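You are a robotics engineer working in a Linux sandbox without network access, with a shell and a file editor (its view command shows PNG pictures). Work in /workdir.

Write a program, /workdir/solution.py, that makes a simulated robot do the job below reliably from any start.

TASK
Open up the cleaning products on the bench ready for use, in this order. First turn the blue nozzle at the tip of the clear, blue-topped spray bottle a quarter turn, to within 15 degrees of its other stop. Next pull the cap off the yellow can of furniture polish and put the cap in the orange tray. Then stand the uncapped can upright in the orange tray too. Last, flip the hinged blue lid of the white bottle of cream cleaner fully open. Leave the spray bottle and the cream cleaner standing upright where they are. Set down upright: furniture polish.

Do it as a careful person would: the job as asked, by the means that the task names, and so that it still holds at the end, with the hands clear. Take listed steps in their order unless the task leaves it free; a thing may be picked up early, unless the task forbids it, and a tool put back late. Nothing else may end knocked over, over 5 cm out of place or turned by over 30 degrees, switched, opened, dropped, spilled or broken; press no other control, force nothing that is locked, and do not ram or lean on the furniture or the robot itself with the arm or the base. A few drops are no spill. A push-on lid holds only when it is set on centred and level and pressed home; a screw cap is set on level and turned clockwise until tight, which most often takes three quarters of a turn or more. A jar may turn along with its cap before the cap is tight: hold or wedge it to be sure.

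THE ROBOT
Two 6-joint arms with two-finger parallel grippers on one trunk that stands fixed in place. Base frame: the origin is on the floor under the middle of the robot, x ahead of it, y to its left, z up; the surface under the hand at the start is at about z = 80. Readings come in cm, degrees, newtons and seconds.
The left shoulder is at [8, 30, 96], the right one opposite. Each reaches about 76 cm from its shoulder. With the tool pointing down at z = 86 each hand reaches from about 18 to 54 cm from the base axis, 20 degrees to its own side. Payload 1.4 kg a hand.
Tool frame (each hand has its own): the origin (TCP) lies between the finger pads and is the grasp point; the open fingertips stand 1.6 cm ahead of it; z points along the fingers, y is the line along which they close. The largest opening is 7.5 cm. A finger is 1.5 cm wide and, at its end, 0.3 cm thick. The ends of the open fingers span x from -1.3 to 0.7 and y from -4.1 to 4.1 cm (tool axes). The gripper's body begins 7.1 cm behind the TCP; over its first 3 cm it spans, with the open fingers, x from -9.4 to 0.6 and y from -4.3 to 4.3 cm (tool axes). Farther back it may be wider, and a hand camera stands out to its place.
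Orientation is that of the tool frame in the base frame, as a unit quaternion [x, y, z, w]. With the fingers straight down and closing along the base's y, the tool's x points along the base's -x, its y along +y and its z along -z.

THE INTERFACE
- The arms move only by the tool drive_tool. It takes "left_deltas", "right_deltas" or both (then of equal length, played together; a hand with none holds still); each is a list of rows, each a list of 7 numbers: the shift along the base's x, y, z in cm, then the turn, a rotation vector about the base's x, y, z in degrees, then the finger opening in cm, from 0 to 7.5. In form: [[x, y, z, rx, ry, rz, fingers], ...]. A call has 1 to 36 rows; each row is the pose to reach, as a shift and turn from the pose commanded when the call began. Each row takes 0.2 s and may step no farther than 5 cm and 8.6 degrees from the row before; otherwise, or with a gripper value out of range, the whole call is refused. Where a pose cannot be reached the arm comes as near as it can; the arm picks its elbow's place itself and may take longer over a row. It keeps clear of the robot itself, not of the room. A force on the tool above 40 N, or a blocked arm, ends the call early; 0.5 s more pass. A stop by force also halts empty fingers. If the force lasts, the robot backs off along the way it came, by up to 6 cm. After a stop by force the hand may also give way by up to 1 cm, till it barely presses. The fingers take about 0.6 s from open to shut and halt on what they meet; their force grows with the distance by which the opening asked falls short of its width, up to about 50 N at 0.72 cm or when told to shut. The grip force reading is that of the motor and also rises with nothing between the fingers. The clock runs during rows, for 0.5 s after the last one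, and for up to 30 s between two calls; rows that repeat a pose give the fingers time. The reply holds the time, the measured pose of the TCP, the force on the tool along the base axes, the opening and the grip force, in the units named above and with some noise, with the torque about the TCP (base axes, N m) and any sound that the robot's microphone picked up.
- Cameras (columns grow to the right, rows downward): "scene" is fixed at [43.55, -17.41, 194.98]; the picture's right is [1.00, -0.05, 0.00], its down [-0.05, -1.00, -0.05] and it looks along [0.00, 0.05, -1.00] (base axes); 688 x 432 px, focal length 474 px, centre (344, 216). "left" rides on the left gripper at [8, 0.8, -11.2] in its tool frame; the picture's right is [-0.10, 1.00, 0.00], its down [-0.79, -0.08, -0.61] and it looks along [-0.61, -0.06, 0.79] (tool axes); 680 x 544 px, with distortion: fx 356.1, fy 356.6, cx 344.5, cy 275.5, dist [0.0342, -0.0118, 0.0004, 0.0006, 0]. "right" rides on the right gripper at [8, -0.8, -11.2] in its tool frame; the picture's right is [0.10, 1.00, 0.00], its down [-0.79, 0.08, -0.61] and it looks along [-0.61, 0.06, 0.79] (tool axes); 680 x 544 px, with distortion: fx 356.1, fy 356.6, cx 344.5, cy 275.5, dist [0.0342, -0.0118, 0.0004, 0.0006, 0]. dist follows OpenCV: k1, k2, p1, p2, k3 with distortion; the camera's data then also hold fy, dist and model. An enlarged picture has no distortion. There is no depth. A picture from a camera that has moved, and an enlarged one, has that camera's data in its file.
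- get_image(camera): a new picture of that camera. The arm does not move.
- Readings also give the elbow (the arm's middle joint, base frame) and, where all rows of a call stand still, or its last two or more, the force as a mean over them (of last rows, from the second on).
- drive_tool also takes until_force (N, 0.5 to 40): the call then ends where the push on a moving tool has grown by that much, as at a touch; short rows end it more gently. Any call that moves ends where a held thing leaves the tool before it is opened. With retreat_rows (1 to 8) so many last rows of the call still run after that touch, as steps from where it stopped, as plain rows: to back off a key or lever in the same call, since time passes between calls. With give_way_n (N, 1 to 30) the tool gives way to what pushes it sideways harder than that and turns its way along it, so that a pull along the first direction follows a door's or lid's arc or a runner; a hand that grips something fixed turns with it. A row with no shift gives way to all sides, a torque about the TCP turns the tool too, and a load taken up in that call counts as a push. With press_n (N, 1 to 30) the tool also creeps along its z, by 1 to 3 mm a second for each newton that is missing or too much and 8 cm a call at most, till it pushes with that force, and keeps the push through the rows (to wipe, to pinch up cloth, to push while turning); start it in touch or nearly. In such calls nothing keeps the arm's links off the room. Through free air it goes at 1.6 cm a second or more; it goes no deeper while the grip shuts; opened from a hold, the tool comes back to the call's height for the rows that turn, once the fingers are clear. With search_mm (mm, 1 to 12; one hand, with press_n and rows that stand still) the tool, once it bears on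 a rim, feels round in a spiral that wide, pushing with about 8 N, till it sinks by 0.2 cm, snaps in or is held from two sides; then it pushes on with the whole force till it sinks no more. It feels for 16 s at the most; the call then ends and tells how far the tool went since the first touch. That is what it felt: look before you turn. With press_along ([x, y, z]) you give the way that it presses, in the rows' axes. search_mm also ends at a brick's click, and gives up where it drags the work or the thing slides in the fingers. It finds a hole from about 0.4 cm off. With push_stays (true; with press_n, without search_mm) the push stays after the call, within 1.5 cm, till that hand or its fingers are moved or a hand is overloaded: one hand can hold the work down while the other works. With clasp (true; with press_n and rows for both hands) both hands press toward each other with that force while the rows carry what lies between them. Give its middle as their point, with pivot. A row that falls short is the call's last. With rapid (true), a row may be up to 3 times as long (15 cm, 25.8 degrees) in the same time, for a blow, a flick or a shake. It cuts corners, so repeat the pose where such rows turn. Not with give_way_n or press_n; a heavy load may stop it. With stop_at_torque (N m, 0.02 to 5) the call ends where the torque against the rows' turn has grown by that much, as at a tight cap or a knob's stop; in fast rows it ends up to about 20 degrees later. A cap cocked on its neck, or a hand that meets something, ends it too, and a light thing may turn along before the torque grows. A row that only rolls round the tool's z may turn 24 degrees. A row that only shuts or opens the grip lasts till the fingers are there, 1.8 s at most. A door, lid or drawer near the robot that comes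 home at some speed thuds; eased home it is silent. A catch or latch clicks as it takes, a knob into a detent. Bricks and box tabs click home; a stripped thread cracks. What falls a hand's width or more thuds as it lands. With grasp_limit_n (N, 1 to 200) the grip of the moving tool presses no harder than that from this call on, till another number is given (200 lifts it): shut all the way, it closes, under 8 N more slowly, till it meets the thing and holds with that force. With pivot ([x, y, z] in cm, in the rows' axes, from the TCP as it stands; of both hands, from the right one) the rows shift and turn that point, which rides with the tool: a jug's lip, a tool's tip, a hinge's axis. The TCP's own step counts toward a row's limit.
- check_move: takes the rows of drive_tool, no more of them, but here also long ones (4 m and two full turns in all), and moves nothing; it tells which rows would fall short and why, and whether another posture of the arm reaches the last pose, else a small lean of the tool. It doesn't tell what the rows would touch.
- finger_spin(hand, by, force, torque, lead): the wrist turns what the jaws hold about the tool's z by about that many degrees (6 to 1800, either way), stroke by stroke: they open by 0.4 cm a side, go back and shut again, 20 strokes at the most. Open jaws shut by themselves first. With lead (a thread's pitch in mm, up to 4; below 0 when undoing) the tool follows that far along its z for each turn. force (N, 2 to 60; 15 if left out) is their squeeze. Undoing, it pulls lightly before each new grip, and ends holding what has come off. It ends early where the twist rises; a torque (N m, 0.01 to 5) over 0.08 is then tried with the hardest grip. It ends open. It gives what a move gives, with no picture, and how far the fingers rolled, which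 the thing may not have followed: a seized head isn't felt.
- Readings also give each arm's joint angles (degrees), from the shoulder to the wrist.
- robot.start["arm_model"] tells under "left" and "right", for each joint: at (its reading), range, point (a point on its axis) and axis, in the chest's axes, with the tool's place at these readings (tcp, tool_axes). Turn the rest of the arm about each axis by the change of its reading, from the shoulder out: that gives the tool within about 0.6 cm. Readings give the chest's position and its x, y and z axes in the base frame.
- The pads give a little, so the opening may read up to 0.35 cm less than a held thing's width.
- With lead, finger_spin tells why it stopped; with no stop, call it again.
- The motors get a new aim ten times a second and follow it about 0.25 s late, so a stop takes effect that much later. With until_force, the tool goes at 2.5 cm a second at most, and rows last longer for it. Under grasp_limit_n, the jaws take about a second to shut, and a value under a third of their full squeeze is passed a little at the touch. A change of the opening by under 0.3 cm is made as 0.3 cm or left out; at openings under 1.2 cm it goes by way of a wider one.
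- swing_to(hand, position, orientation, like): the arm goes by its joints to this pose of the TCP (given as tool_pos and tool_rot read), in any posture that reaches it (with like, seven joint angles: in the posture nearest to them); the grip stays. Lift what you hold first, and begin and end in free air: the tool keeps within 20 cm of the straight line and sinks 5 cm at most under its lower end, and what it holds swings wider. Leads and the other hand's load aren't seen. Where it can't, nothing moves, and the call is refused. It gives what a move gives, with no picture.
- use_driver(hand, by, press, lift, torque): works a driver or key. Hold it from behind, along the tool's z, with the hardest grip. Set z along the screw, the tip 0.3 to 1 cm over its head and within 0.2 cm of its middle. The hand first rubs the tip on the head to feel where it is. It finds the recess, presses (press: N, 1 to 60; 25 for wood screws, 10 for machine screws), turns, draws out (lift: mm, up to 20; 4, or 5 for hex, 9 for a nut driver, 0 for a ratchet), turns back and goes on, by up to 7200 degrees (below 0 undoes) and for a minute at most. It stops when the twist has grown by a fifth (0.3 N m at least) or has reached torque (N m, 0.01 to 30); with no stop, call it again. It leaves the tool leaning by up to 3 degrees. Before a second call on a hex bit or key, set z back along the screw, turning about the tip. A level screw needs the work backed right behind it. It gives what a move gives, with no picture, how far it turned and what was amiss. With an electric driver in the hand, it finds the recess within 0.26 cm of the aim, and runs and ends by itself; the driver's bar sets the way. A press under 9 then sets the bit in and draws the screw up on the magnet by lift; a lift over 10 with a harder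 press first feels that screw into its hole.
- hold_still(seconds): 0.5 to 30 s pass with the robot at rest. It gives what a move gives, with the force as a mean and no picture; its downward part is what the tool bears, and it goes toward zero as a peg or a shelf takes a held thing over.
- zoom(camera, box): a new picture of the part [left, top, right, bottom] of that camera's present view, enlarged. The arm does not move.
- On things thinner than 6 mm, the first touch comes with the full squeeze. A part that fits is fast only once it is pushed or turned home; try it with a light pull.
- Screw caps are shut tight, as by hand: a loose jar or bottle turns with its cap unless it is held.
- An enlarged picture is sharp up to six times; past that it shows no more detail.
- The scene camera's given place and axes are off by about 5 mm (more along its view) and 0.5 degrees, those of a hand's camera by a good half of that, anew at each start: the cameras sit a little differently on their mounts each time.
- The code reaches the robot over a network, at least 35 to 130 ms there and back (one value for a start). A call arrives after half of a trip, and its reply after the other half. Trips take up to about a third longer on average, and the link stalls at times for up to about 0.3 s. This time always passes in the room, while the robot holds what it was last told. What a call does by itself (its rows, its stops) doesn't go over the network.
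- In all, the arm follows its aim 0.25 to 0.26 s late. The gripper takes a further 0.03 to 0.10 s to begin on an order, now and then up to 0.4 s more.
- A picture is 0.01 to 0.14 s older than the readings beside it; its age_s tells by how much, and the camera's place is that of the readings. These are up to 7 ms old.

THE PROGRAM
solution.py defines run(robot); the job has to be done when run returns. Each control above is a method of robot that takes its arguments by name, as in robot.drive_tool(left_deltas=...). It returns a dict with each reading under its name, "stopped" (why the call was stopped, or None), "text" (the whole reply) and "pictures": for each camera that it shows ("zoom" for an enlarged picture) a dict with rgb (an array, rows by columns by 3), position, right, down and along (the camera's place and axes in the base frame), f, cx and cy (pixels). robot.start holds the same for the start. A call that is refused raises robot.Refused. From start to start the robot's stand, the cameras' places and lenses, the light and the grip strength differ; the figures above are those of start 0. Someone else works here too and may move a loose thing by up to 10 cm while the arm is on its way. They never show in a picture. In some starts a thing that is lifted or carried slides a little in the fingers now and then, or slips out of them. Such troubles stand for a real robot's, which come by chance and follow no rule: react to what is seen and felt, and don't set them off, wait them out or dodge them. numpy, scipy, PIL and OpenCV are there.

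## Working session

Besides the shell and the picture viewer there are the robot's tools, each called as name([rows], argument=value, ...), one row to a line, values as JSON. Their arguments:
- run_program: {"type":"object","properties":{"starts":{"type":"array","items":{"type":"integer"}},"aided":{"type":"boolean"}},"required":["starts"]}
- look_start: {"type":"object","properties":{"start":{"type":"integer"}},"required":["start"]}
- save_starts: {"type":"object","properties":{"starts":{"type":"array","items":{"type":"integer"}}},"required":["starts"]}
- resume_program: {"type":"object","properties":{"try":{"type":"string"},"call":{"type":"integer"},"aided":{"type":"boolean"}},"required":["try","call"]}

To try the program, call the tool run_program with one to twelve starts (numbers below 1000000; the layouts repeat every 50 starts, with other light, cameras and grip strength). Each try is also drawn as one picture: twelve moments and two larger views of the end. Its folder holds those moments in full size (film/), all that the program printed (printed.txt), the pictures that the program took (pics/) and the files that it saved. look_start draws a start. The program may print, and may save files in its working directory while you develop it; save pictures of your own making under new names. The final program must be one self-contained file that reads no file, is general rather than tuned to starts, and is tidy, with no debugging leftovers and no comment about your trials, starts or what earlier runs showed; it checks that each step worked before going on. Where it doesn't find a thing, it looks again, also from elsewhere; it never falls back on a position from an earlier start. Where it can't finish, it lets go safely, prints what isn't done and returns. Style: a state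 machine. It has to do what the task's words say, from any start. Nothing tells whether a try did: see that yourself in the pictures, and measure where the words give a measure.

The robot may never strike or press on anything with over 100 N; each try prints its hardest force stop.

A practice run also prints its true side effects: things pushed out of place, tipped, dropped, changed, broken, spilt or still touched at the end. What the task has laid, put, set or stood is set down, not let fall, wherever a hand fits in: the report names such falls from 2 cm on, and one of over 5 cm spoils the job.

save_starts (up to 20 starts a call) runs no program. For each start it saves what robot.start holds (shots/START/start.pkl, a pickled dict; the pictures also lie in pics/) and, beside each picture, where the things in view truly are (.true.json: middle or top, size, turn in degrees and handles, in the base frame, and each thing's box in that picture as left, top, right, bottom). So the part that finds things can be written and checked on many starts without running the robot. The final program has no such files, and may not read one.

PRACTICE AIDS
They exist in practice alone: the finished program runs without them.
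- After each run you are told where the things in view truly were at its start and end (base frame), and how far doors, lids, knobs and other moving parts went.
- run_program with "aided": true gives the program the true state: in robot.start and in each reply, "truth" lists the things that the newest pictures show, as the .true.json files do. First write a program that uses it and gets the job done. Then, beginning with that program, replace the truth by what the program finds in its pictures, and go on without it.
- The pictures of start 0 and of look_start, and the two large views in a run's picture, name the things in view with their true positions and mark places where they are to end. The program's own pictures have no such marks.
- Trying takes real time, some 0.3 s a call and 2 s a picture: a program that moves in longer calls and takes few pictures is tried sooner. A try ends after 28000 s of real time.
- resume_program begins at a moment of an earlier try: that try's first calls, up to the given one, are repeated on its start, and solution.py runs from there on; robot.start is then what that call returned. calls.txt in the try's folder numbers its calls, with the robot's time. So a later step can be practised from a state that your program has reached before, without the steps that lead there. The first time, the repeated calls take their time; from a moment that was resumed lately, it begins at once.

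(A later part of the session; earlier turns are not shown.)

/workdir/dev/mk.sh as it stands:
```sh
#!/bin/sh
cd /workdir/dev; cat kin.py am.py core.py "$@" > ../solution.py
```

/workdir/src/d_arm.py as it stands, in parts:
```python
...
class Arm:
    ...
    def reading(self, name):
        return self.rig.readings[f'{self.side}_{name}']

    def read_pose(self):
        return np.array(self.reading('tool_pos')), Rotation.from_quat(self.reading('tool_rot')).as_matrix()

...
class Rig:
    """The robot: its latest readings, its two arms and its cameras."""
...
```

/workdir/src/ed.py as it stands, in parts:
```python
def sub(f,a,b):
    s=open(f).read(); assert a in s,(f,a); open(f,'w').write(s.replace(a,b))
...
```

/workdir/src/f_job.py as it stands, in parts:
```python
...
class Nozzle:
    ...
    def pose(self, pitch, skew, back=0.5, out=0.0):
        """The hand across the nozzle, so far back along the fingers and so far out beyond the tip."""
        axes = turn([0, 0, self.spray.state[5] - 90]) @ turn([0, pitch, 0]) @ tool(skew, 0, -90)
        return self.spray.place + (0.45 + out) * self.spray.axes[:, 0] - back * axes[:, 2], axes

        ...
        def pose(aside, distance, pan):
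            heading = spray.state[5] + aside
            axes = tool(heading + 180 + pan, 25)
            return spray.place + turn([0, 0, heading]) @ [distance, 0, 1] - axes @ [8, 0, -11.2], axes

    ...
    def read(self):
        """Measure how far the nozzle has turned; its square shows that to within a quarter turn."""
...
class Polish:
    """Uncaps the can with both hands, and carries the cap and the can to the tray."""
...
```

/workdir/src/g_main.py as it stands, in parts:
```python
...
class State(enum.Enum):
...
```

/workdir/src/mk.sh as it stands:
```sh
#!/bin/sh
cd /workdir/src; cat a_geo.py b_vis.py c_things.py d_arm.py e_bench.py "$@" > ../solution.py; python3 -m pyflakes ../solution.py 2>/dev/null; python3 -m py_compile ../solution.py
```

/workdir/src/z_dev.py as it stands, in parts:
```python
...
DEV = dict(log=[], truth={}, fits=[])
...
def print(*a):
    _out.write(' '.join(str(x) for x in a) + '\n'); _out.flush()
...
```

```bash
cd /workdir/src; cat e_bench.py
```

```text
# ---------------------------------------------------------------- finding things and ways among them

class Bench:
    """The things on the bench, how to find them and how to move the arms among them."""
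    PARKED = {'left': ([28, 48, 108], tool(40, 25)), 'right': ([31, -42, 108], tool(-25, 25))}
    LOOKOUTS = {'left': ([26, 24, 112], tool(-8, 54)), 'right': ([26, -24, 112], tool(8, 54))}
    CONVINCING = 0.6      # the share of an outline that has to fit where a thing is not known to be

    def __init__(self, rig):
        self.rig = rig
        self.spray = Thing('spray bottle', SPRAY, SPRAY_BULK, (1, 30), [standing(26.4, range(0, 360, 10))], yaw=10)
        self.can = Thing('can', CAPPED_CAN, np.vstack([CAN_BULK, CAP_BULK]), (2, 140), [standing(19)], weight=2.7)
        self.cream = Thing('cream cleaner', FLIP_TOP, CREAM_BULK, (3, 50), [standing(21, range(-60, 61, 10))], yaw=10)
        self.tray = Thing('tray', TRAY, TRAY_BULK, (120, 900), [standing(5.3, range(-75, 91, 15))], yaw=12)
        self.cap = Thing('cap', CAP, CAP_BULK, (6, 60), wobble=5,
                         stances=[standing(2.6), leaning(CAN_RADIUS, 90, range(0, 180, 15)), tumbled(7), tumbled(19.5)])
        self.things = [self.spray, self.can, self.cream, self.tray]
        self.loose = []       # things that may stand or lie anywhere
        self.floor = None     # spots in the tray, in its own frame, with the bare room around each

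    def part_can(self):
        """From now on the can and its cap are two things."""
        can, cap = self.can, self.cap
        can.shape, can.bulk = OPEN_CAN, CAN_BULK
        can.stances += [leaning(CAN_RADIUS, 90, range(0, 360, 10))]
        cap.state, cap.lost = can.state.copy(), False
        self.things.append(cap)
        self.loose = [can, cap]

    def crowns(self, cap, can):
        """Whether a cap in the one state sits on a can in the other."""
        return stands(can) and np.linalg.norm((cap - can)[:3] / [2.5, 2.5, 6]) < 1

    def capped(self):
        """Whether the cap is on the can, be it still or again."""
        return not self.loose or self.cap in self.resting() and self.crowns(self.cap.state, self.can.state)

    def resting(self, but=()):
        """The things that have been seen and are in neither hand."""
        carried = [arm.held for arm in self.rig.arms]
        return [thing for thing in self.things if thing.state is not None and thing not in (*but, *carried)]

    def screened(self, view, thing):
        """The view, told of what may hide part of a loose thing."""
        if thing in self.loose:
            others = [other.shape.points(other.state) for other in self.loose if other is not thing and not other.lost]
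            view.screens = view.screens + others + [wall @ self.tray.axes.T + self.tray.place for wall in TRAY_WALLS]
        return view

    def leads(self, thing, whole):
        """Lists of guesses at a thing's state, one for each likely patch of its colour and way of resting."""
        shape, options = thing.shape, []
        for patch, stances in itertools.product(patches(whole.tint(shape.colour)[1], 12), thing.stances):
            guesses = thing.guesses(stances, whole, patch.mean(0))
            middle = shape.points(guesses[0]).mean(0)
            near = min(np.linalg.norm(middle - arm.chain.points[1]) for arm in self.rig.arms) < 86
            near &= thing.state is None or np.linalg.norm((middle - thing.place)[:2]) < 40
            if near and whole.depth(middle) > 10 and thing.patch[0] < len(patch) / whole.scale(middle) ** 2 < thing.patch[1]:
                options.append((shape.search(whole, guesses, 5)[0][0], guesses))
        return [guesses for _, guesses in sorted(options, key=lambda option: -option[0])[:4 * len(thing.stances)]]

    def plausible(self, thing, state, view, doubt):
        """Whether the thing can be in this state, given the picture and the other things."""
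        others = [other for other in self.things if other is not thing and other.state is not None and not other.lost]
        if thing is self.cap:
            if view.sample('yellow', ring(1.7, 0) @ view.axes + state[:3]).mean() < 0.5:
                return False
            others = [other for other in others if other is not self.can or not self.crowns(state, other.state)]
        return view.shows(thing.shape.points(state)) > 0.55 and all(
            gap(thing.spheres(state), other.spheres()) > -1.5 - doubt / 2 for other in others)

    def examine(self, thing, guesses, whole, zoom, doubt):
        """How well the thing fits near these guesses in an enlarged picture, and its state there."""
        shape, lean = thing.shape, doubt + (8 if thing is self.cap or not stands(guesses[0]) else 0)
        likely = guesses + [state for _, state, _ in shape.search(whole, guesses, 6)[:6]]
        view = self.screened(zoom(whole.box(np.vstack([shape.points(state) for state in likely]), 2)), thing)
        for state, quality, _ in shape.fit(view, guesses, 6, [6, 6, max(doubt, 1.5), lean, lean, thing.yaw, 0.01]):
            if self.plausible(thing, state, view, doubt):
                return quality, state
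        return 0.0, None

    def spot(self, thing, whole, zoom, doubt):
        """The thing's state as a camera shows it, or None; doubt is that about the camera's aim."""
        best = 0.0, None
        if thing.state is not None and whole.shows(thing.shape.points(thing.state)) > 0.5:
            best = self.examine(thing, [thing.state], whole, zoom, doubt)
        for guesses in self.leads(thing, whole) if best[0] < self.CONVINCING + 0.1 * thing.lost else []:
            best = max(best, self.examine(thing, guesses, whole, zoom, doubt), key=lambda fit: fit[0])
            if best[0] > self.CONVINCING + 0.1:
                break
        return best[1] if best[0] > self.CONVINCING else None

    def note(self, thing, state, doubt):
        thing.state, thing.anchor, thing.lost = state, None, False
        if thing not in self.loose or thing is self.can and thing.stands and not self.in_tray(thing):
            thing.put(state, doubt)
        else:
            state[2] += max(0, BENCH - thing.shape.points(state)[:, 2].min())

    def scan(self, things, arm=None):
        """Look for things from above, or with an arm's camera; returns those that do not show."""
        zoom, doubt = (arm.zoom, 2.5) if arm else (self.rig.overhead, 0.3)
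        whole, unseen = zoom(), []
        for thing in things:
            state = self.spot(thing, whole, zoom, doubt)
            if state is None:
                unseen.append(thing)
                continue
            self.note(thing, state, doubt)
            if thing is self.tray and self.floor is None:
                self.map_tray(zoom(whole.box(TRAY.points(state), 1)), state)
        return unseen

    def seek(self, things):
        """Look for things once more from above, then with each hand's camera."""
        things = things and self.scan(things)
        for arm in self.rig.arms:
            if things:
                self.travel(arm, arm.solve(*self.LOOKOUTS[arm.side])[0])
                things = self.scan(things, arm)
                self.park(arm)

    def confirm(self):
        """Make sure from above, as far as the arms let it be seen, that nobody has moved anything."""
        whole, shifted = self.rig.overhead(), []
        for thing in self.resting(but=[self.can] if self.in_tray(self.can) else []):
            leeway = 1 + 2 * (thing.anchor[6] if thing.anchor else 1)
            match, state, _ = thing.shape.search(whole, [thing.state], 5)[0]
            if match < 0.3 or np.linalg.norm((state - thing.state)[:2]) > leeway:
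                state = self.spot(thing, whole, self.rig.overhead, 0.3)
            if state is not None and np.linalg.norm((state - thing.state)[:2]) > leeway:
                self.note(thing, state, 0.3)
                shifted.append(thing.name)
        if shifted:
            raise Trouble(f'the {" and the ".join(shifted)} moved')

    def map_tray(self, view, state):
        """Find the bare part of the tray's floor; what lies in the tray shows by its pattern."""
        grid = block(np.arange(-11.5, 11.6, 0.25), np.arange(-9.25, 9.3, 0.25), [-4.9]).reshape(93, 75, 3)
        pixels = view.pixel(grid @ Shape.axes(state).T + state[:3]).astype(np.float32) - 0.5
        floor = cv2.remap(view.rgb, pixels[..., 0], pixels[..., 1], cv2.INTER_LINEAR, borderMode=cv2.BORDER_REFLECT)
        green = floor[..., 1]
        pattern = cv2.blur(np.abs(green - cv2.GaussianBlur(green, (0, 0), 2)), (5, 5)) / np.median(floor[..., 0])
        covered = cv2.morphologyEx((pattern > 0.02).astype(np.uint8), cv2.MORPH_OPEN, np.ones((13, 13)),
                                   borderType=cv2.BORDER_CONSTANT, borderValue=0)
        bare = np.ones(green.shape, np.uint8)
        for patch in patches(covered, 300):
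            cv2.fillConvexPoly(bare, cv2.convexHull(patch.astype(np.int32)), 0)
        room = cv2.distanceTransform(np.pad(bare, 1), cv2.DIST_L2, 5)[1:-1, 1:-1] / 4
        self.floor = np.c_[grid[2::4, 1::4].reshape(-1, 3), room[2::4, 1::4].ravel()]

    def tray_spots(self):
        return moved(self.floor, self.tray.place, self.tray.axes)

    def bench_spots(self):
        """Spots of the bench between the things that stand on it, in the same form as those of the tray."""
        corners = np.array([thing.place for thing in (self.spray, self.cream, self.tray) if thing.state is not None])
        middles = np.vstack([np.linspace(a, b, 15) for a, b in itertools.product(corners, corners)])
        spots = np.unique(np.round(np.vstack([middles - [x, 0, 0] for x in (0, 4, 8)]) / 2) * 2, axis=0)
        spots = spots[(np.abs((spots - self.tray.place) @ self.tray.axes)[:, :2] > [13.5, 11.3]).any(1)]
        return np.c_[spots[:, :2], np.full((len(spots), 2), [BENCH, np.inf])]

    def in_tray(self, thing):
        if thing not in self.loose or thing not in self.resting() or thing.lost:
            return False
        offset = (thing.spheres()[:, :3].mean(0) - self.tray.place) @ self.tray.axes
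        return abs(offset[0]) < 11 and abs(offset[1]) < 9

    def sight(self, arm, thing, slack=3.0, twist=4.0, angles=None):
        """Measure a thing with an arm's camera.

        It is expected within about slack cm and twist degrees of its state; angles are guesses
        at its moving part's angle, if that is unknown.
        """
        expected = thing.state * [1, 1, 1, 0, 0, 1, 1] if thing.anchor else thing.state
        sightline, twist = thing.place - arm.camera().origin, twist * thing.wobble
        tries = itertools.product((0, -0.08, 0.08) if slack > 2 else [0], (0, -1.5, 1.5) if twist > 2 else [0], angles or [expected[6]])
        guesses = [np.r_[expected[:6] + np.r_[sightline * stretch, unit(sightline) * twist * roll], angle] for stretch, roll, angle in tries]
        view = arm.look(np.vstack([thing.shape.points(guess) for guess in guesses[:len(angles or [0])]]), 1 + slack)
        view = self.screened(view, thing)
        spread = [slack, slack, slack, twist, twist, max(twist, 2.5), 60 if angles else 0.01]
        state, quality, covariance = thing.shape.fit(view, guesses, 1.5 + slack, spread, expected)[0]
        thing.lost = quality < thing.shape.enough or np.linalg.norm(state[:3] - thing.place) > 1 + 1.4 * slack
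        if thing.lost:
            raise Trouble(f'the {thing.name} is not where it was')
        if thing is not self.spray:
            state[5], covariance[5, 5] = expected[5], 90 ** 2
        thing.state = arm.calibrate(thing, state, covariance) if thing.anchor else state
        if thing is not self.spray:
            thing.state[5] = expected[5]

    def resight(self, arm, thing, angles=None):
        """Measure again what this arm has just seen."""
        self.sight(arm, thing, 0.5, 1.2, angles)

    def obstacles(self, arm, but=()):
        """Spheres of the things and of the other arm."""
        return np.vstack([thing.spheres() for thing in self.resting(but)]
                         + [other.spheres(other.joints()) for other in self.rig.arms if other not in (arm, *but)])

    @staticmethod
    def rate(arm, poses, obstacles, opening):
        """How good a run of poses is: the least of its clearance in cm and of its weighted other margins."""
        worst, joints = np.inf, None
        for pose in poses:
            joints, margin = arm.solve(*pose, joints)
            if margin < 3:
                return -np.inf
            spheres = arm.spheres(joints, opening)
            worst = min(worst, margin / 3, gap(spheres, obstacles), 4 * ((spheres[:, 2] - spheres[:, 3]).min() - BENCH))
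        return worst

    @staticmethod
    def clearance(spheres, obstacles):
        return min(gap(spheres, obstacles), (spheres[:, 2] - spheres[:, 3]).min() - BENCH)

    def travel(self, arm, goal, wanted=3.5):
        """Go to these joint angles by the shortest of some ways that keeps clear of everything."""
        if np.abs(goal - arm.joints()).max() < 2:
            return
        self.confirm()
        start, obstacles = arm.joints(), self.obstacles(arm)

        def room(joints):
            return self.clearance(arm.spheres(joints), obstacles)

        def detours(joints):
            position, axes = arm.chain.pose(joints)
            inward = unit((arm.chain.points[1] - position) * [1, 1, 0])
            shifts = [UP * up - unit(axes[:, 2] * [1, 1, 0]) * back + inward * draw for up, back, draw in
                      ((6, 0, 0), (0, 6, 0), (7, 7, 0), (15, 4, 4), (4, 4, 12), (15, 4, 14), (25, 0, 15))]
            solved = [arm.solve(position + shift, axes, joints) for shift in shifts]
            return [joints] + [via for via, margin in solved if margin > 2]

        def length(route):
            return sum(np.abs(b - a).max() for a, b in zip(route, route[1:]))

        ends = room(start), room(goal)
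        routes = [(start, a, b, goal) for a, b in itertools.product(detours(start), detours(goal))]
        for distance in (wanted, 1.0):
            for route in sorted(routes, key=length):
                path = np.vstack([np.linspace(a, b, 1 + int(np.ceil(np.abs(b - a).max() / 3)))[1:]
                                  for a, b in zip(route, route[1:])])
                steps = np.arange(len(path))
                need = np.minimum(distance, np.minimum(ends[0] + 0.15 * steps, ends[1] + 0.15 * steps[::-1]) - 0.3)
                if all(room(joints) >= least for joints, least in zip(path, need)):
                    self.rig.drive({arm: arm.lead(path)})
                    self.confirm()
                    return
        raise Trouble(f'no clear way for the {arm.side} arm')

    def park(self, arm):
        self.travel(arm, arm.solve(*self.PARKED[arm.side])[0])
```

```bash
cd /workdir/src; cat f_job.py
```

```text
# ---------------------------------------------------------------- the work on each thing

class Nozzle:
    """Turns the spray bottle's nozzle with the right hand, while the left camera watches it."""
    AIM, GOOD, ENOUGH = 88.0, 83.0, 79.0

    def __init__(self, bench):
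        self.bench, self.spray = bench, bench.spray
        self.arm, self.watcher = bench.rig.right, bench.rig.left
        self.angle = 0.0
        self.slip = 0.0      # by how much the nozzle lagged behind the last stroke

    def done(self):
        return self.angle > self.ENOUGH

    def pose(self, pitch, skew, back=0.5, out=0.0):
        """The hand across the nozzle, so far back along the fingers and so far out beyond the tip."""
        axes = turn([0, 0, self.spray.state[5] - 90]) @ turn([0, pitch, 0]) @ tool(skew, 0, -90)
        return self.spray.place + (0.45 + out) * self.spray.axes[:, 0] - back * axes[:, 2], axes

    def watch(self):
        """Bring the left camera in front of the nozzle."""
        spray, obstacles = self.spray, self.bench.obstacles(self.watcher)

        def pose(aside, distance, pan):
            heading = spray.state[5] + aside
            axes = tool(heading + 180 + pan, 25)
            return spray.place + turn([0, 0, heading]) @ [distance, 0, 1] - axes @ [8, 0, -11.2], axes

        options = [(-abs(aside - 12) / 15 - abs(pan) / 30, pose(aside, distance, pan))
                   for aside, distance, pan in itertools.product(range(-18, 43, 10), (30, 26, 34), (0, 15, -15, 25))]
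        choice = choose(options, lambda option: self.bench.rate(self.watcher, [option], obstacles, WIDE_OPEN), 4)
        if choice is None:
            raise Trouble('there is no place to watch the nozzle from')
        self.bench.travel(self.watcher, self.watcher.solve(*choice)[0])

    def read(self):
        """Measure how far the nozzle has turned; its square shows that to within a quarter turn."""
        spray = self.spray
        self.bench.sight(self.watcher, spray)
        view = self.watcher.look(spray.place[None], 1.5)
        guesses = [np.r_[spray.state[:6], angle] for angle in range(0, 90, 15)]
        state, quality, _ = max((NOZZLE_ALONE.refine(view, guess, guess, [0.2, 0.2, 0.2, 0.1, 0.1, 0.5, 20])
                                 for guess in guesses), key=lambda fit: fit[1])
        if quality < NOZZLE_ALONE.enough:
            raise Trouble('the nozzle is not to be made out')
        self.angle += (state[6] - self.angle + 20) % 90 - 20
        self.slip = np.clip(spray.state[6] - self.angle, 0, 8)
        spray.state[6] = self.angle

    def plan(self):
        """The hand's skew and its first and last pitch for the next stroke."""
        rest = self.AIM - self.angle + self.slip
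        obstacles = self.bench.obstacles(self.arm, but=[self.spray])
        pitches, options = np.arange(-18, 55, 4), []
        for skew in (15, 22, 8):
            rates = [self.bench.rate(self.arm, [self.pose(pitch, skew, back, out) for back, out in ((0.5, 0), (1.5, 2), (8, 2))], obstacles, 3)
                     for pitch in pitches]
            for low, high in itertools.combinations(range(len(pitches)), 2):
                stroke, worst = min(rest if rest < 52 else 46, pitches[high] - pitches[low]), min(rates[low:high + 1])
                if worst > 1.2:
                    merit = stroke / 6 + min(worst, 4) - abs(skew - 15) / 20 - abs(pitches[high] - stroke / 2 - 18) / 40
                    options.append((merit, skew, pitches[high], pitches[high] - stroke))
        if not options:
            raise Trouble('there is no room to grip the nozzle')
        return max(options)[1:]

    def stroke(self):
        bench, arm, spray = self.bench, self.arm, self.spray
        skew, first, last = self.plan()
        arm.grip(3.0, rows=1)
        bench.travel(arm, arm.solve(*self.pose((first + last) / 2, skew, 11, 1))[0])
        bench.sight(arm, spray)
        skew, first, last = self.plan()
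        for back in (8, 3.8):
            arm.settle(*self.pose(first, skew, back), within=0.3)
            bench.resight(arm, spray)
        arm.settle(*self.pose(first, skew), step=1)
        if not 0.9 < arm.grip(0, grasp_limit_n=20) < 1.9:
            raise Trouble('the fingers missed the nozzle')
        for part in np.array_split(np.linspace(first, last, 16)[1:], 3):
            arm.follow([self.pose(pitch, skew) for pitch in part])
        arm.grip(3.0, rows=5)
        for back in (1.5, 9):
            arm.line(*self.pose(last, skew, back, 2), step=1)
        spray.put(np.r_[spray.state[:6], self.angle + first - last], doubt=1.5)

    def turn(self):
        self.watch()
        self.read()
        for _ in range(5):
            if self.angle > self.GOOD:
                break
            self.stroke()
            self.read()
        if not self.done():
            raise Trouble('the nozzle does not turn')


class Polish:
    """Uncaps the can with both hands, and carries the cap and the can to the tray."""
    BODY, TOP = -7.8, 1.0      # where the can and its cap are gripped, from the cap's middle
    HOVER = 7.2                # how high a load is carried over the tray's floor

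    def __init__(self, bench):
        self.bench, self.rig = bench, bench.rig
        self.can, self.cap = bench.can, bench.cap

    def pose(self, thing, grasp, back):
        """The hand so far back from a grasp, which is a height above the thing's origin and the tool's axes.

        Both lean along with the can, but not with the cap, which the jaws set right.
        """
        frame = thing.axes if thing is self.can else np.eye(3)
        axes = frame @ grasp[1]
        return thing.place + grasp[0] * frame[:, 2] - back * axes[:, 2], axes

    def rate(self, arm, thing, grasp, obstacles):
        return self.bench.rate(arm, [self.pose(thing, grasp, back) for back in (0, 5, 10, 13)], obstacles, WIDE_OPEN)

    def approach(self, arm, thing, grasp):
        arm.grip(WIDE_OPEN, rows=1)
        position, axes = self.pose(thing, grasp, 13)
        self.bench.travel(arm, arm.solve(position + 3 * UP * (position[2] < BENCH + 15), axes)[0])
        self.bench.sight(arm, thing)

    def take(self, arm, thing, grasp, force):
        """Come up to a thing, looking again on the way, and grip it."""
        for back in (9, 5):
            arm.settle(*self.pose(thing, grasp, back), within=0.3)
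            self.bench.resight(arm, thing)
        arm.settle(*self.pose(thing, grasp, 0.2), within=0.2, step=1)
        arm.grip(0, grasp_limit_n=force)
        if not arm.grips():
            raise Trouble(f'the fingers missed the {thing.name}')
        arm.note_hold(thing)

    def plan_pull(self):
        """Grasps for a level hand on the can's body and a steep one on its cap that leave both room."""
        left, right = self.rig.arms
        obstacles, options = self.bench.obstacles(right, but=[self.can, self.cap, left]), []
        for arm, usual, pitch, height, rise in ((right, 55, 3, self.BODY, 0), (left, -55, 45, self.TOP, 9)):
            options.append([])
            for swing in range(-70, 61, 10):
                grasp = height, tool(usual + swing, pitch)
                rate = min(self.rate(arm, self.can, grasp, obstacles),
                           1.5 + arm.solve(*self.pose(self.can, (height + rise, grasp[1]), 0))[1] / 8)
                if rate > 0.8:
                    spheres = np.vstack([arm.spheres(arm.solve(*self.pose(self.can, grasp, back))[0], 6.5) for back in (0, 5)])
                    options[-1].append((min(rate, 4) / 4 - abs(swing) / 120, spheres, grasp))
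        pairs = [(hold[0] + pull[0] + min(room, 2.5), hold[2], pull[2])
                 for hold, pull in itertools.product(*options) if (room := gap(hold[1], pull[1])) > 1]
        if not pairs:
            raise Trouble('there is no room for both hands at the can')
        return max(pairs, key=lambda pair: pair[0])[1:]

    def uncap(self):
        (puller, holder), can = self.rig.arms, self.can
        top = self.cap if self.bench.loose else can
        hold, pull = self.plan_pull()
        self.approach(puller, top, pull)
        if not holder.held:
            self.approach(holder, can, hold)
            self.take(holder, can, hold, 200)
            can.put(can.state, doubt=0.6)
            self.bench.sight(puller, top)
        self.take(puller, top, pull, 40)
        position, axes = puller.pose()
        starts = [(arm, arm.motors(), arm.flex(UP)) for arm in (puller, holder)]
        apart = position[2] - holder.pose()[0][2]
        for force in np.arange(3, 15.0):
            self.rig.drive({arm: [joints + flex * share] * 2
                            for (arm, joints, flex), share in zip(starts, (force, -min(force - 1, 6)))})
            if puller.pose()[0][2] - holder.pose()[0][2] > apart + 1.5:
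                break
        else:
            raise Trouble('the cap does not come off')
        if not puller.grips():
            raise Trouble('the fingers slipped off the cap')
        if top is can:
            self.bench.part_can()
        puller.held, holder.held, can.anchor = self.cap, can, None
        puller.line(position + 6 * UP, axes)
        holder.exert(-0.5 * UP, 3)

    def pick_up(self, thing):
        """Take the can or the cap, however it lies, with a hand that can bring it to the tray."""
        if thing is self.can:
            grasps = [(self.BODY, tool(yaw, 3)) for yaw in range(0, 360, 10)]
        else:
            grasps = [(0.5, tool(yaw, pitch)) for yaw in range(0, 360, 10) for pitch in (45, 60, 75, 88)]
        obstacles, options = {arm: self.bench.obstacles(arm, but=[thing]) for arm in self.rig.arms if not arm.held}, []
        for arm, grasp in itertools.product(obstacles, grasps):
            position, axes = self.pose(thing, grasp, 0)
            askew = abs(axes[:, 1] @ thing.axes[:, 2]) + abs(axes[2, 1])
            if askew < 0.35 and axes[2, 2] < 0:
                hold = axes.T @ (thing.place - position), axes.T @ thing.axes
                options.append((min(self.rate(arm, thing, grasp, obstacles[arm]), 3) - 3 * askew, arm, grasp, hold, axes))
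        tried = set()
        for merit, arm, grasp, hold, axes in sorted(options, key=lambda option: -option[0]):
            kind = arm, *hold[1][:, 2].round(1)
            if merit > 0.2 and kind not in tried and self.plan_landing(arm, thing, hold, axes, *self.tray_spots(thing)):
                self.approach(arm, thing, grasp)
                self.take(arm, thing, grasp, 200 if thing is self.can else 40)
                arm.held, thing.anchor = thing, None
                return arm
            tried.add(kind)
        raise Trouble(f'no hand can bring the {thing.name} to the tray')

    def landing(self, thing, hold, axes, spot, heading, lift=0.0, back=0.0):
        """The hand's pose for resting its load on a spot: the can upright, the cap on an end or on its side."""
        axis = axes @ hold[1][:, 2]
        on_side = thing is self.cap and abs(axis[2]) < 0.7
        wanted = axis * [1, 1, 0] if on_side else UP if thing is self.can else UP * axis[2]
        axes = turn(tilt(axis, wanted)) @ axes
        axes = turn([0, 0, heading - bearing(axes[:, 2] - axes[:, 0])]) @ axes
        origin = spot + ((CAN_RADIUS if on_side else thing.height) + lift) * UP
        return origin - axes @ hold[0] - back * axes[:, 2], axes

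    def tray_spots(self, thing):
        """Spots of the tray's floor and how well each is liked; the cap leaves the near ones to the can."""
        spots = self.bench.tray_spots()
        return spots, np.linalg.norm(spots[:, :2] - self.can.place[:2], axis=1) * (0.15 if thing is self.cap else -0.1)

    def plan_landing(self, arm, thing, hold, axes, spots, liking):
        """The best of these spots and the hand's heading there."""
        obstacles = self.bench.obstacles(arm, but=[thing])
        others = np.vstack([other.spheres() for other in self.bench.resting(but=[thing])])
        rooms = np.minimum(spots[:, 3], (cdist(spots[:, :2], others[:, :2]) - others[:, 3]).min(1)) - CAN_RADIUS
        bonuses = np.where(rooms > 0.6, np.minimum(rooms, 1.5) * 2 + liking, -np.inf)
        present = bearing(axes[:, 2] - axes[:, 0])
        headings = [heading for heading in present + np.arange(-210, 211, 15) if abs(heading) < 110]
        options = [(bonuses[k] - abs(heading - present) / 100, (spots[k, :3], heading))
                   for k in np.argsort(-bonuses)[:40] if rooms[k] > 0.6 for heading in headings]

        def rate(option):
            poses = [self.landing(thing, hold, axes, *option, lift, back) for lift, back in ((0, 0), (self.HOVER, 0), (0.5, 4), (1, 9))]
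            return self.bench.rate(arm, poses, obstacles, WIDE_OPEN) + 0.5

        return choose(options, rate, 2.5)

    def sinkage(self, arm):
        """How far the can is below its supposed place, by where its yellow wall ends."""
        can, drops = self.can, np.arange(-1, 8, 0.1)
        view = arm.look(OPEN_CAN.points(can.state), 2)
        facing = bearing((view.origin - can.place) @ can.axes)
        rim = turn([[0, 0, facing + aside] for aside in range(-50, 51, 4)]) @ CAN_WALL[48]
        yellow = view.sample('yellow', (rim - drops[:, None, None] * UP) @ can.axes.T + can.place)
        return drops[np.argmax(yellow.mean(1) > 0.4)]

    def check_hold(self, arm):
        """Make sure that the load is still there, and see how it sits in the fingers by now."""
        thing = arm.held
        if not arm.grips():
            raise Trouble(f'the {thing.name} has slipped from the fingers')
        thing.state = arm.carried()
        if thing is self.can and (sinkage := self.sinkage(arm)) > 0.5:
            thing.state[:3] -= sinkage * thing.axes[:, 2]
        with contextlib.suppress(Trouble):
            self.bench.sight(arm, thing, 1.0, 1.5)
        arm.note_hold(thing)

    def precarious(self, arm):
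        """Whether the can has slid down so far that it is held near its top."""
        return arm.held is self.can and -arm.hold[0] @ arm.hold[1][:, 2] > self.BODY + 2

    def clearance(self, arm):
        """How high the load is above the bench."""
        arm.held.state = arm.carried()
        return arm.held.shape.points(arm.held.state)[:, 2].min() - BENCH - 0.6 * (arm.held is self.can and arm.held.stands)

    def hoist(self, arm):
        """Lift the load high enough to pass over the tray's rim, and see that it has come along."""
        position, axes = arm.pose()
        rise = self.HOVER - self.clearance(arm)
        if rise > self.HOVER - 1:
            arm.exert(0.9 * arm.held.weight * UP, 3)
        if rise > 1:
            arm.settle(position + (rise + 0.4) * UP, axes, within=0.8, step=1)
            self.check_hold(arm)

    def set_down(self, arm, spots, liking):
        """Bring the load over the best of these spots, lower it until it comes to rest, and let go."""
        thing = arm.held
        choice = self.plan_landing(arm, thing, arm.hold, arm.pose()[1], spots, liking)
        if choice is None:
            raise Trouble(f'there is no room to set the {thing.name} down')

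        def pose(lift):
            return self.landing(thing, arm.hold, arm.pose()[1], *choice, lift)

        def height():
            return arm.pose()[0][2] - pose(0)[0][2]

        if np.linalg.norm(arm.pose()[0] - pose(height())[0]) > 1.5:
            self.hoist(arm)
            self.bench.travel(arm, arm.solve(*pose(self.HOVER), arm.joints())[0], wanted=1.5)
            arm.settle(*pose(self.HOVER), within=0.4, step=1)
            self.check_hold(arm)
        if height() > 2:
            arm.settle(*pose(1.5), within=0.4, step=1)
            self.check_hold(arm)
        arm.line(*pose(min(height(), 1.0)), step=1)
        stalls = 0
        for _ in range(12):
            before = height()
            arm.line(*pose(before - 0.6), step=0.3)
            stalls = stalls + 1 if before - height() < 0.2 else 0
            if stalls == 2:
                break
        if stalls < 2 or height() > 1.6:
            raise Trouble(f'the {thing.name} does not come to rest on its spot')
        self.release(arm)

    def release(self, arm):
        arm.exert(-0.5 * UP, 3)
        arm.held.state = arm.carried()
        self.withdraw(arm)

    @staticmethod
    def withdraw(arm):
        arm.held = None
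        arm.grip(WIDE_OPEN, rows=5)
        position, axes = arm.pose()
        arm.line(position - 9 * axes[:, 2] + UP, step=1)

    def write_off(self, arm):
        """Draw a hand clear of a load that has slipped from it, and that may stand right below."""
        thing = arm.held
        thing.state, thing.lost = thing.stances[0][0] + np.r_[arm.carried()[:2], np.zeros(5)], True
        self.withdraw(arm)

    def stow(self, thing):
        """Set the can or the cap down in the tray, and see that it stays as it was set."""
        arm = next((arm for arm in self.rig.arms if arm.held is thing), None) or self.pick_up(thing)
        self.check_hold(arm)
        if not self.precarious(arm):
            self.hoist(arm)
        if self.precarious(arm):
            raise Trouble('the can has slid down in the fingers')
        self.set_down(arm, *self.tray_spots(thing))
        self.bench.sight(arm, thing, 1.0, 1.5)

    def put_back(self, arm):
        """Rid a hand of its load on the nearest free spot, which is right below it if possible."""
        self.check_hold(arm)
        if self.clearance(arm) < 0.5:
            return self.release(arm)
        spots, below = np.vstack([self.bench.tray_spots(), self.bench.bench_spots()]), arm.held.place[:2]
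        distances = np.linalg.norm(spots[:, :2] - below, axis=1)
        if distances.min() < 2:
            spots[distances.argmin(), :2] = below
        self.set_down(arm, spots, -np.linalg.norm(spots[:, :2] - below, axis=1))


class Lid:
    """Flips the cream cleaner's lid up by its lip with one fingertip, then pushes it over to its stop."""
    SHUT, GOOD, ENOUGH = 15.0, 148.5, 144.0
    ANGLES = (0, 25, 50, 75, 100, 125, 150)

    def __init__(self, bench):
        self.bench, self.cream, self.arm = bench, bench.cream, bench.rig.right
        self.touched = False

    def done(self):
        return self.cream.state is not None and self.cream.state[6] > self.ENOUGH

    def pose(self, x, z, pitch=0.0):
        """The hand with its lower fingertip at this point of the lid's plane of swing."""
        heading = self.cream.state[5]
        axes = tool(heading, pitch, -90)
        return self.cream.place + turn([0, 0, heading]) @ [x, 0, z] - axes @ [0, self.arm.opening / 2, 1.6], axes

    def inside(self, angle, back=0.0):
        """The hand with its fingertips in the lid as it stands at this angle."""
        x, _, z = LID_HINGE + turn([0, angle, 0]) @ [-np.interp(angle, (10, 60), (3.6, 2.6)), 0, -0.5]
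        return self.pose(x - back, z, np.interp(angle, (30, 80), (0, 30)))

    def lift(self):
        """Take the strain slowly and the rest at once, so that the catch gives before the bottle rises."""
        arm = self.arm
        for x in (-8, -4):
            arm.settle(*self.pose(x, -0.9), within=0.3)
            self.bench.resight(arm, self.cream)
        arm.settle(*self.pose(-2.7, -0.95), step=1)
        self.touched = True
        arm.line(*self.pose(-1.7, -0.95), step=0.4)
        hooked, flex = arm.trace([self.pose(-1.7, -0.2)])[0] - arm.offset, arm.flex(UP)
        height = arm.pose()[0][2]
        arm.rig.drive({arm: [hooked + flex * force for force in (0, 1, 2, 3, 3.5)]})
        if arm.pose()[0][2] < height + 2:
            arm.rig.drive({arm: [hooked + flex * 8] * 3}, rapid=True)
        if arm.pose()[0][2] < height + 2:
            raise Trouble('the lid does not come up')
        arm.rub = np.zeros(6)
        arm.line(arm.pose()[0] - 5 * arm.pose()[1][:, 2])
        self.cream.put(self.cream.state, doubt=1.0)

    def look(self):
        self.arm.settle(*self.pose(-6, 1.5, 10), within=0.4)
        self.bench.sight(self.arm, self.cream, 1.0, 1.2, self.ANGLES)
        return self.cream.state[6]

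    def push(self, start, end):
        arm = self.arm
        arm.grip(0.0, rows=1)
        arm.settle(*self.inside(start, back=3), within=0.25)
        arm.line(*self.inside(start), step=0.7)
        arm.follow([self.inside(angle) for angle in np.arange(start + 5, end + 1, 5)])
        arm.follow([self.inside(angle) for angle in np.arange(end - 8, 95, -8)])
        arm.line(*self.inside(95, back=4), step=1)

    def flip(self):
        bench, arm = self.bench, self.arm
        arm.grip(4.0, rows=1)
        bench.travel(arm, arm.solve(*self.pose(-13, -0.9))[0])
        bench.sight(arm, self.cream, angles=self.ANGLES if self.touched else None)
        if self.cream.state[6] < self.SHUT:
            self.lift()
        angle = self.look()
        for end in (165, 172, 179):
            if not self.SHUT < angle < self.GOOD:
                break
            self.push(min(angle - 12, 70), end)
            angle = self.look()
        if not self.done():
            raise Trouble(f'the lid stands at {angle:.0f} degrees')
```

```bash
cd /workdir/src; cat g_main.py; cat z_dev.py; cat z_fault.py; cat ed.py; cat ../dev/brief.py; cat ../dev/last.sh
```

```text
# ---------------------------------------------------------------- the state machine

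class State(enum.Enum):
    PREPARE = 'clear the view'
    SURVEY = 'look the bench over'
    NOZZLE = "turn the spray bottle's nozzle"
    UNCAP = 'pull the cap off the can'
    STOW_CAP = 'put the cap in the tray'
    STOW_CAN = 'stand the can upright in the tray'
    LID = "flip the cream cleaner's lid open"
    RECOVER = 'let go and draw back'
    UNLOAD = 'empty the hands'
    END = 'end'


class Job:
    """Each state has a method that returns the next state.

    Every step is followed by SURVEY, which checks what is done and picks the first step that is not.
    Trouble in any state leads to RECOVER.
    """
    TRIES = 5

    def __init__(self, robot):
        self.rig = Rig(robot)
        self.bench = Bench(self.rig)
        self.nozzle, self.polish, self.lid = Nozzle(self.bench), Polish(self.bench), Lid(self.bench)
        self.visits = collections.Counter()

    def undone(self):
        """The steps that are left, in their order, each with the things that it needs."""
        bench = self.bench
        steps = [(State.NOZZLE, self.nozzle.done(), [bench.spray]),
                 (State.UNCAP, not bench.capped(), [bench.can, bench.tray]),
                 (State.STOW_CAP, bench.in_tray(bench.cap), [bench.cap, bench.tray]),
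                 (State.STOW_CAN, bench.in_tray(bench.can) and bench.can.stands, [bench.can, bench.tray]),
                 (State.LID, self.lid.done(), [bench.cream])]
        return {state: things for state, done, things in steps if not done}

    def prepare(self):
        for arm, side in zip(self.rig.arms, (1, -1)):
            arm.line(np.array([28.0, 33 * side, 102]), tool(0, 65), 3)
            self.bench.park(arm)
            print('align', arm.align_camera(), arm.mount.round(2))
        return State.SURVEY

    def survey(self):
        bench, loads = self.bench, [arm.held for arm in self.rig.arms if arm.held]
        for arm in self.rig.arms:
            if not arm.held:
                bench.park(arm)
        unseen = bench.scan([thing for thing in bench.things if thing not in loads])
        if not loads:
            bench.seek([thing for thing in unseen if thing.lost or thing not in bench.loose])
        state, needed = next(iter(self.undone().items()), (State.END, []))
        lost = [thing for thing in needed if thing.lost and thing not in loads]
        if loads and (lost or self.visits[state] >= 4 or any(map(self.polish.precarious, self.rig.arms))):
            return State.UNLOAD
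        for thing in lost:
            print(f'The {thing.name} is not to be found.')
        return State.END if lost or self.visits[state] >= self.TRIES else state

    def turn_nozzle(self):
        self.nozzle.turn()
        return State.SURVEY

    def uncap(self):
        self.polish.uncap()
        return State.SURVEY

    def stow_cap(self):
        self.polish.stow(self.bench.cap)
        return State.SURVEY

    def stow_can(self):
        self.polish.stow(self.bench.can)
        return State.SURVEY

    def flip_lid(self):
        self.lid.flip()
        return State.SURVEY

    def recover(self):
        for arm in self.rig.arms:
            if arm.held and not arm.grips():
                self.polish.write_off(arm)
            elif not arm.held:
                self.let_go(arm)
        return State.SURVEY

    def unload(self):
        for arm in self.rig.arms:
            if arm.held:
                self.polish.put_back(arm)
                self.bench.park(arm)
        return State.SURVEY

    def let_go(self, arm):
        """Stop pushing, free the fingers and back them away from whatever they are near."""
        if gap(arm.spheres(arm.joints()), self.bench.obstacles(arm)) > 3:
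            return
        arm.exert(np.zeros(3), 3)
        width = arm.reading('gripper_width')
        if arm.opening == 0 and width > 0.5:
            arm.grip(min(width + 2, WIDE_OPEN), rows=5)
        position, axes = arm.pose()
        with contextlib.suppress(Trouble):
            arm.line(position - 8 * axes[:, 2] + 0.5 * UP, step=1)

    def run(self):
        actions = {State.PREPARE: self.prepare, State.SURVEY: self.survey, State.NOZZLE: self.turn_nozzle,
                   State.UNCAP: self.uncap, State.STOW_CAP: self.stow_cap, State.STOW_CAN: self.stow_can,
                   State.LID: self.flip_lid, State.RECOVER: self.recover, State.UNLOAD: self.unload}
        state = State.PREPARE
        while state is not State.END:
            self.visits[state] += 1
            print('STATE', state.name); tr()
            try:
                state = actions[state]()
            except (Trouble, self.rig.robot.Refused) as trouble:
                print(f'Could not {state.value}: {trouble}.')
                state = State.RECOVER if self.visits[State.RECOVER] < 3 * self.TRIES else State.END
        for state in self.undone():
            print(f'Not done: {state.value}.')


def run(robot):
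    Job(robot).run()

# dev only
import pickle, builtins
np.set_printoptions(suppress=True, linewidth=200)
DEV = dict(log=[], truth={}, fits=[])
_out = open('out.txt', 'w')
def print(*a):
    _out.write(' '.join(str(x) for x in a) + '\n'); _out.flush()
def _note(r):
    for t in r.get('truth', []): DEV['truth'][t['name']] = t
def tr(fresh=True):
    if 'rig' not in DEV: return
    rig = DEV['rig']
    if 'truth' not in rig.robot.start: return
    if fresh: rig.picture('scene')
    T = DEV['truth']
    old = DEV.get('shown', {}); DEV['shown'] = {n: str(T[n].get('centre')) + str(T[n].get('now')) for n in T}
    print('   T', *[f"{s}={T[n].get('centre')}/{T[n].get('now', T[n].get('tilt'))}" for s, n in (('noz', 'blue nozzle'), ('trig', 'blue trigger'), ('spr', 'blue-topped spray bottle'), ('can', 'furniture polish can'), ('cap', 'lid'), ('flip', 'cream cleaner flip lid'), ('cream', 'cream cleaner'), ('tray', 'plastic tray')) if n in T and s != 'trig' and DEV['shown'][n] != old.get(n)])
def watch(arm, thing):
    arm.look(thing.place[None], 5); tr(False)
_pic = Rig.picture
def picture(self, camera, box=None):
    DEV['rig'] = self
    v = _pic(self, camera, box); _note(self.readings); DEV['n'] = DEV.get('n', 0) + 1; v.camera = camera; v.n = DEV['n']
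    return v
Rig.picture = picture
_fit = Shape.fit
def fit(self, view, guesses, radius, spread, prior=None):
    outs = _fit(self, view, guesses, radius, spread, prior); out = outs[0]
    name = [k for k, v in globals().items() if v is self][0]
    k = len(DEV['fits'])
    DEV['fits'].append(dict(name=name, prior=prior, view=dict(view.__dict__, rgb=view.rgb.astype(np.float16)), guesses=guesses, radius=radius, spread=spread, out=out, truth=dict(DEV['truth'])))
    print(f'  fit{k}', name, view.camera, 'q %.2f' % out[1], out[0].round(2), *([] if prior is None else ['d', (out[0] - prior).round(2)]))
    im = view.rgb.clip(0, 255).astype(np.uint8); a, b, t, n = self.contour(view, out[0]); P = self.points(out[0])
    for u in view.pixel(P[a] + t * (P[b] - P[a])): cv2.circle(im, (int(u[0] * 16 - 8), int(u[1] * 16 - 8)), 16, (0, 255, 0), -1, cv2.LINE_AA, 4)
    cv2.imwrite(f'fit{k:02d}.jpg', im[..., ::-1])
    return outs
Shape.fit = fit
_refine = NOZZLE_ALONE.refine
def refine(view, state, prior, spread):
    if state[6] == 0:
        tr(); DEV['fits'].append(dict(name='NOZZLE_ALONE', prior=prior, view=dict(view.__dict__, rgb=view.rgb.astype(np.float16)), spread=spread, truth=dict(DEV['truth'])))
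    return _refine(view, state, prior, spread)
NOZZLE_ALONE.refine = refine
_cal = Arm.calibrate
def calibrate(self, thing, state, covariance):
    o = _cal(self, thing, state, covariance); print('     cal', self.offset.round(1), self.shift.round(1), '->', o.round(2)); return o
Arm.calibrate = calibrate
_settle = Arm.settle
def settle(self, position, axes, *a, **k):
    n = DEV.get('calls', 0); _settle(self, position, axes, *a, **k); print('  settle', DEV['calls'] - n, (self.pose()[0] - position).round(2))
Arm.settle = settle
def _wrap(cls, name, show, truth=False):
    f = getattr(cls, name)
    def g(self, *a, **k):
        r = f(self, *a, **k); print(' ', name, show(self, r, *a))
        if truth: tr()
        return r
    setattr(cls, name, g)
_wrap(Nozzle, 'read', lambda s, r: f"{s.angle:.1f}({DEV['truth'].get('blue nozzle', {}).get('now')})")
_wrap(Nozzle, 'plan', lambda s, r: np.round(r, 1))
_wrap(Polish, 'plan_pull', lambda s, r: [round(bearing(g[1][:, 2])) for g in r])
_wrap(Polish, 'plan_landing', lambda s, r, *a: r)
_wrap(Polish, 'check_hold', lambda s, r, arm: arm.held.state.round(1), True)
_wrap(Polish, 'sinkage', lambda s, r, arm: round(r, 1))
_wrap(Polish, 'release', lambda s, r, arm: '', True)
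_wrap(Lid, 'look', lambda s, r: round(r, 1), True)
_drive = Rig.drive
def drive(self, commands, **o):
    DEV['calls'] = DEV.get('calls', 0) + 1; DEV['rig'] = self
    try: _drive(self, commands, **o)
    finally:
        t = self.readings['text']
        for a in commands:
            L = np.linalg.norm(a.nominal.pose(a.command)[0] - a.read_pose()[0])
            if L > 2.9 and a.held: print('  LEAD', a.side, round(L, 2))
        for w in ('sound', 'heard', 'click', 'thud', 'short'):
            if self.readings['stopped']: print('  STOPPED', self.readings['stopped']); break
            if w in t: print('  SAID', [l for l in t.split('\n') if w in l]); break
Rig.drive = drive
def save():
    pickle.dump(DEV['fits'], open('fits.pkl', 'wb'))
_run = run
def run(robot):
    try: _run(robot)
    except Exception:
        import traceback; print(traceback.format_exc())
    save()

# dev only: self-made faults, chosen by the start number's thousands
import os, re
_m = re.search(r'start(\d+)', os.getcwd())
MODE = int(_m[1]) // 1000 if _m else 0
print('DEV mode', MODE, os.getcwd())
ONCE = set()
def once(k):
    if k in ONCE: return False
    ONCE.add(k); return True
if 0 < MODE < 100:
    Nozzle.done = lambda self: True
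    Lid.done = lambda self: True
def drop(arm):
    arm.rig.readings = arm.rig.robot.drive_tool(**{f'{arm.side}_deltas': [[0, 0, 0, 0, 0, 0, 7.0]] * 6 + [[0, 0, 0, 0, 0, 0, 7.0]] * 2})
    tr(); print('DEV dropped')
_hoist = Polish.hoist
def hoist(self, arm):
    if MODE in (1, 2) and arm.held is self.can and once('h'):
        pos, ax = arm.pose(); arm.opening = 6.2; arm.grip(6.2)
        arm.line(pos + (4.3 if MODE == 1 else 7.5) * UP + 1.0 * ax[:, 2], step=1); arm.grip(0, grasp_limit_n=200); print('DEV slid', arm.reading('gripper_width'))
        if MODE == 2: raise Trouble('DEV left the tool')
        arm.rise = 1
        arm.line(arm.pose()[0] + 2.5 * UP, step=1); self.check_hold(arm); return
    _hoist(self, arm)
    if MODE == 5 and arm.held is self.cap and once('h'):
        arm.line(arm.pose()[0] - 1.5 * UP, step=1); drop(arm); raise Trouble('DEV left the tool')
Polish.hoist = hoist
_travel = Bench.travel
def travel(self, arm, goal, wanted=3.5):
    share = {3: 0.15, 4: 1.0, 8: 0.4, 9: 0.7}.get(MODE) if arm.held is self.can else {6: 0.35, 7: 0.8}.get(MODE) if arm.held else None
    if share and once('t'):
        p0, p1 = arm.pose(), arm.chain.pose(goal)
        mid = p0[0] + share * (p1[0] - p0[0]); mid[2] = max(mid[2], p0[0][2] - 4) if arm.held is self.cap and share < .5 else mid[2]
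        arm.line(mid, step=1.5); drop(arm); raise Trouble('DEV left the tool')
    _travel(self, arm, goal, wanted)
Bench.travel = travel
def sub(f,a,b):
    s=open(f).read(); assert a in s,(f,a); open(f,'w').write(s.replace(a,b))
def between(f,a,b,new):
    s=open(f).read(); i=s.index(a); j=s.index(b,i); open(f,'w').write(s[:i]+new+s[j:])
import sys,re,glob,subprocess
n=int(sys.argv[1]) if len(sys.argv)>1 else 1
for d in subprocess.check_output(['/workdir/dev/last.sh',str(n)],text=True).split():
    L=open(d+'/out.txt').read().split('\n'); out=[]
    for l in L:
        if l.startswith('STATE'):
            if 'SURVEY' not in l and 'PREPARE' not in l: out.append('|'+l[6:])
        elif l.startswith('  read') or l.startswith('  look'): out.append(l.split()[1])
        elif l.startswith('align') and 'True' not in l: out.append('ALIGNFAIL')
        elif l.startswith(('Could','Not','The','Trace','  File','  STOPPED','  SAID','DEV')) or 'Error' in l:
            if 'pop' not in l: out.append('<'+l.strip()[:130]+'>')
    q={}
    for l in L:
        m=re.match(r'  fit\d+ (\w+) (left|right) q (\S+) .* d ',l)
        if m: q[m[1]]=min(q.get(m[1],1),float(m[3]))
    print(d.split('/')[-1],' '.join(out),'minq',' '.join(f'{k[:6]}:{v}' for k,v in q.items()))
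    lead=[float(l.split()[2]) for l in L if l.startswith('  LEAD')]
    if lead: print('    leads',len(lead),max(lead))
#!/bin/sh
ls -d /workdir/runs/*_start* | sort -V | tail -${1:-1}
```

```bash
cd /workdir/src; cat > e10.py <<'EOF'
from ed import *
sub('g_main.py', "    TRIES = 5\n", "    TRIES = collections.defaultdict(lambda: 5, {State.STOW_CAP: 8, State.STOW_CAN: 9, State.RECOVER: 25})\n")
sub('g_main.py', "self.visits[state] >= self.TRIES else", "self.visits[state] >= self.TRIES[state] else")
sub('g_main.py', "self.visits[state] >= 4 or", "self.visits[state] >= self.TRIES[state] - 1 or")
sub('g_main.py', "self.visits[State.RECOVER] < 3 * self.TRIES else", "self.visits[State.RECOVER] < self.TRIES[State.RECOVER] else")
s=open('z_dev.py').read()
s=s.replace("def save():", '''_uncap = Polish.uncap
def uncap(self):
    DEV['pull'] = 0
    _uncap(self)
Polish.uncap = uncap
_drive2 = Rig.drive
def drive2(self, commands, **o):
    try: _drive2(self, commands, **o)
    finally:
        if len(commands) == 2:
            l, r = self.arms
            print('  PULL', DEV['pull'] + 3, 'dz %.2f' % (l.pose()[0][2] - r.pose()[0][2]), 'F', l.reading('contact_force'), r.reading('contact_force'), 'lead', [round(np.linalg.norm(a.nominal.pose(a.command)[0] - a.read_pose()[0]), 2) for a in (l, r)], 'w', l.reading('gripper_width'), l.reading('grip_force')); DEV['pull'] += 1
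Rig.drive = drive2
def save():''')
open('z_dev.py','w').write(s)
EOF
python3 e10.py; ./mk.sh f_job.py g_main.py z_dev.py; ls /workdir/runs | tail -5; df -h /workdir | tail -1
```

```text
040_start4029
040_start5003
040_start7000
040_start8004
040_start9002
/dev/vda        252G   13G   69G  16% /
```

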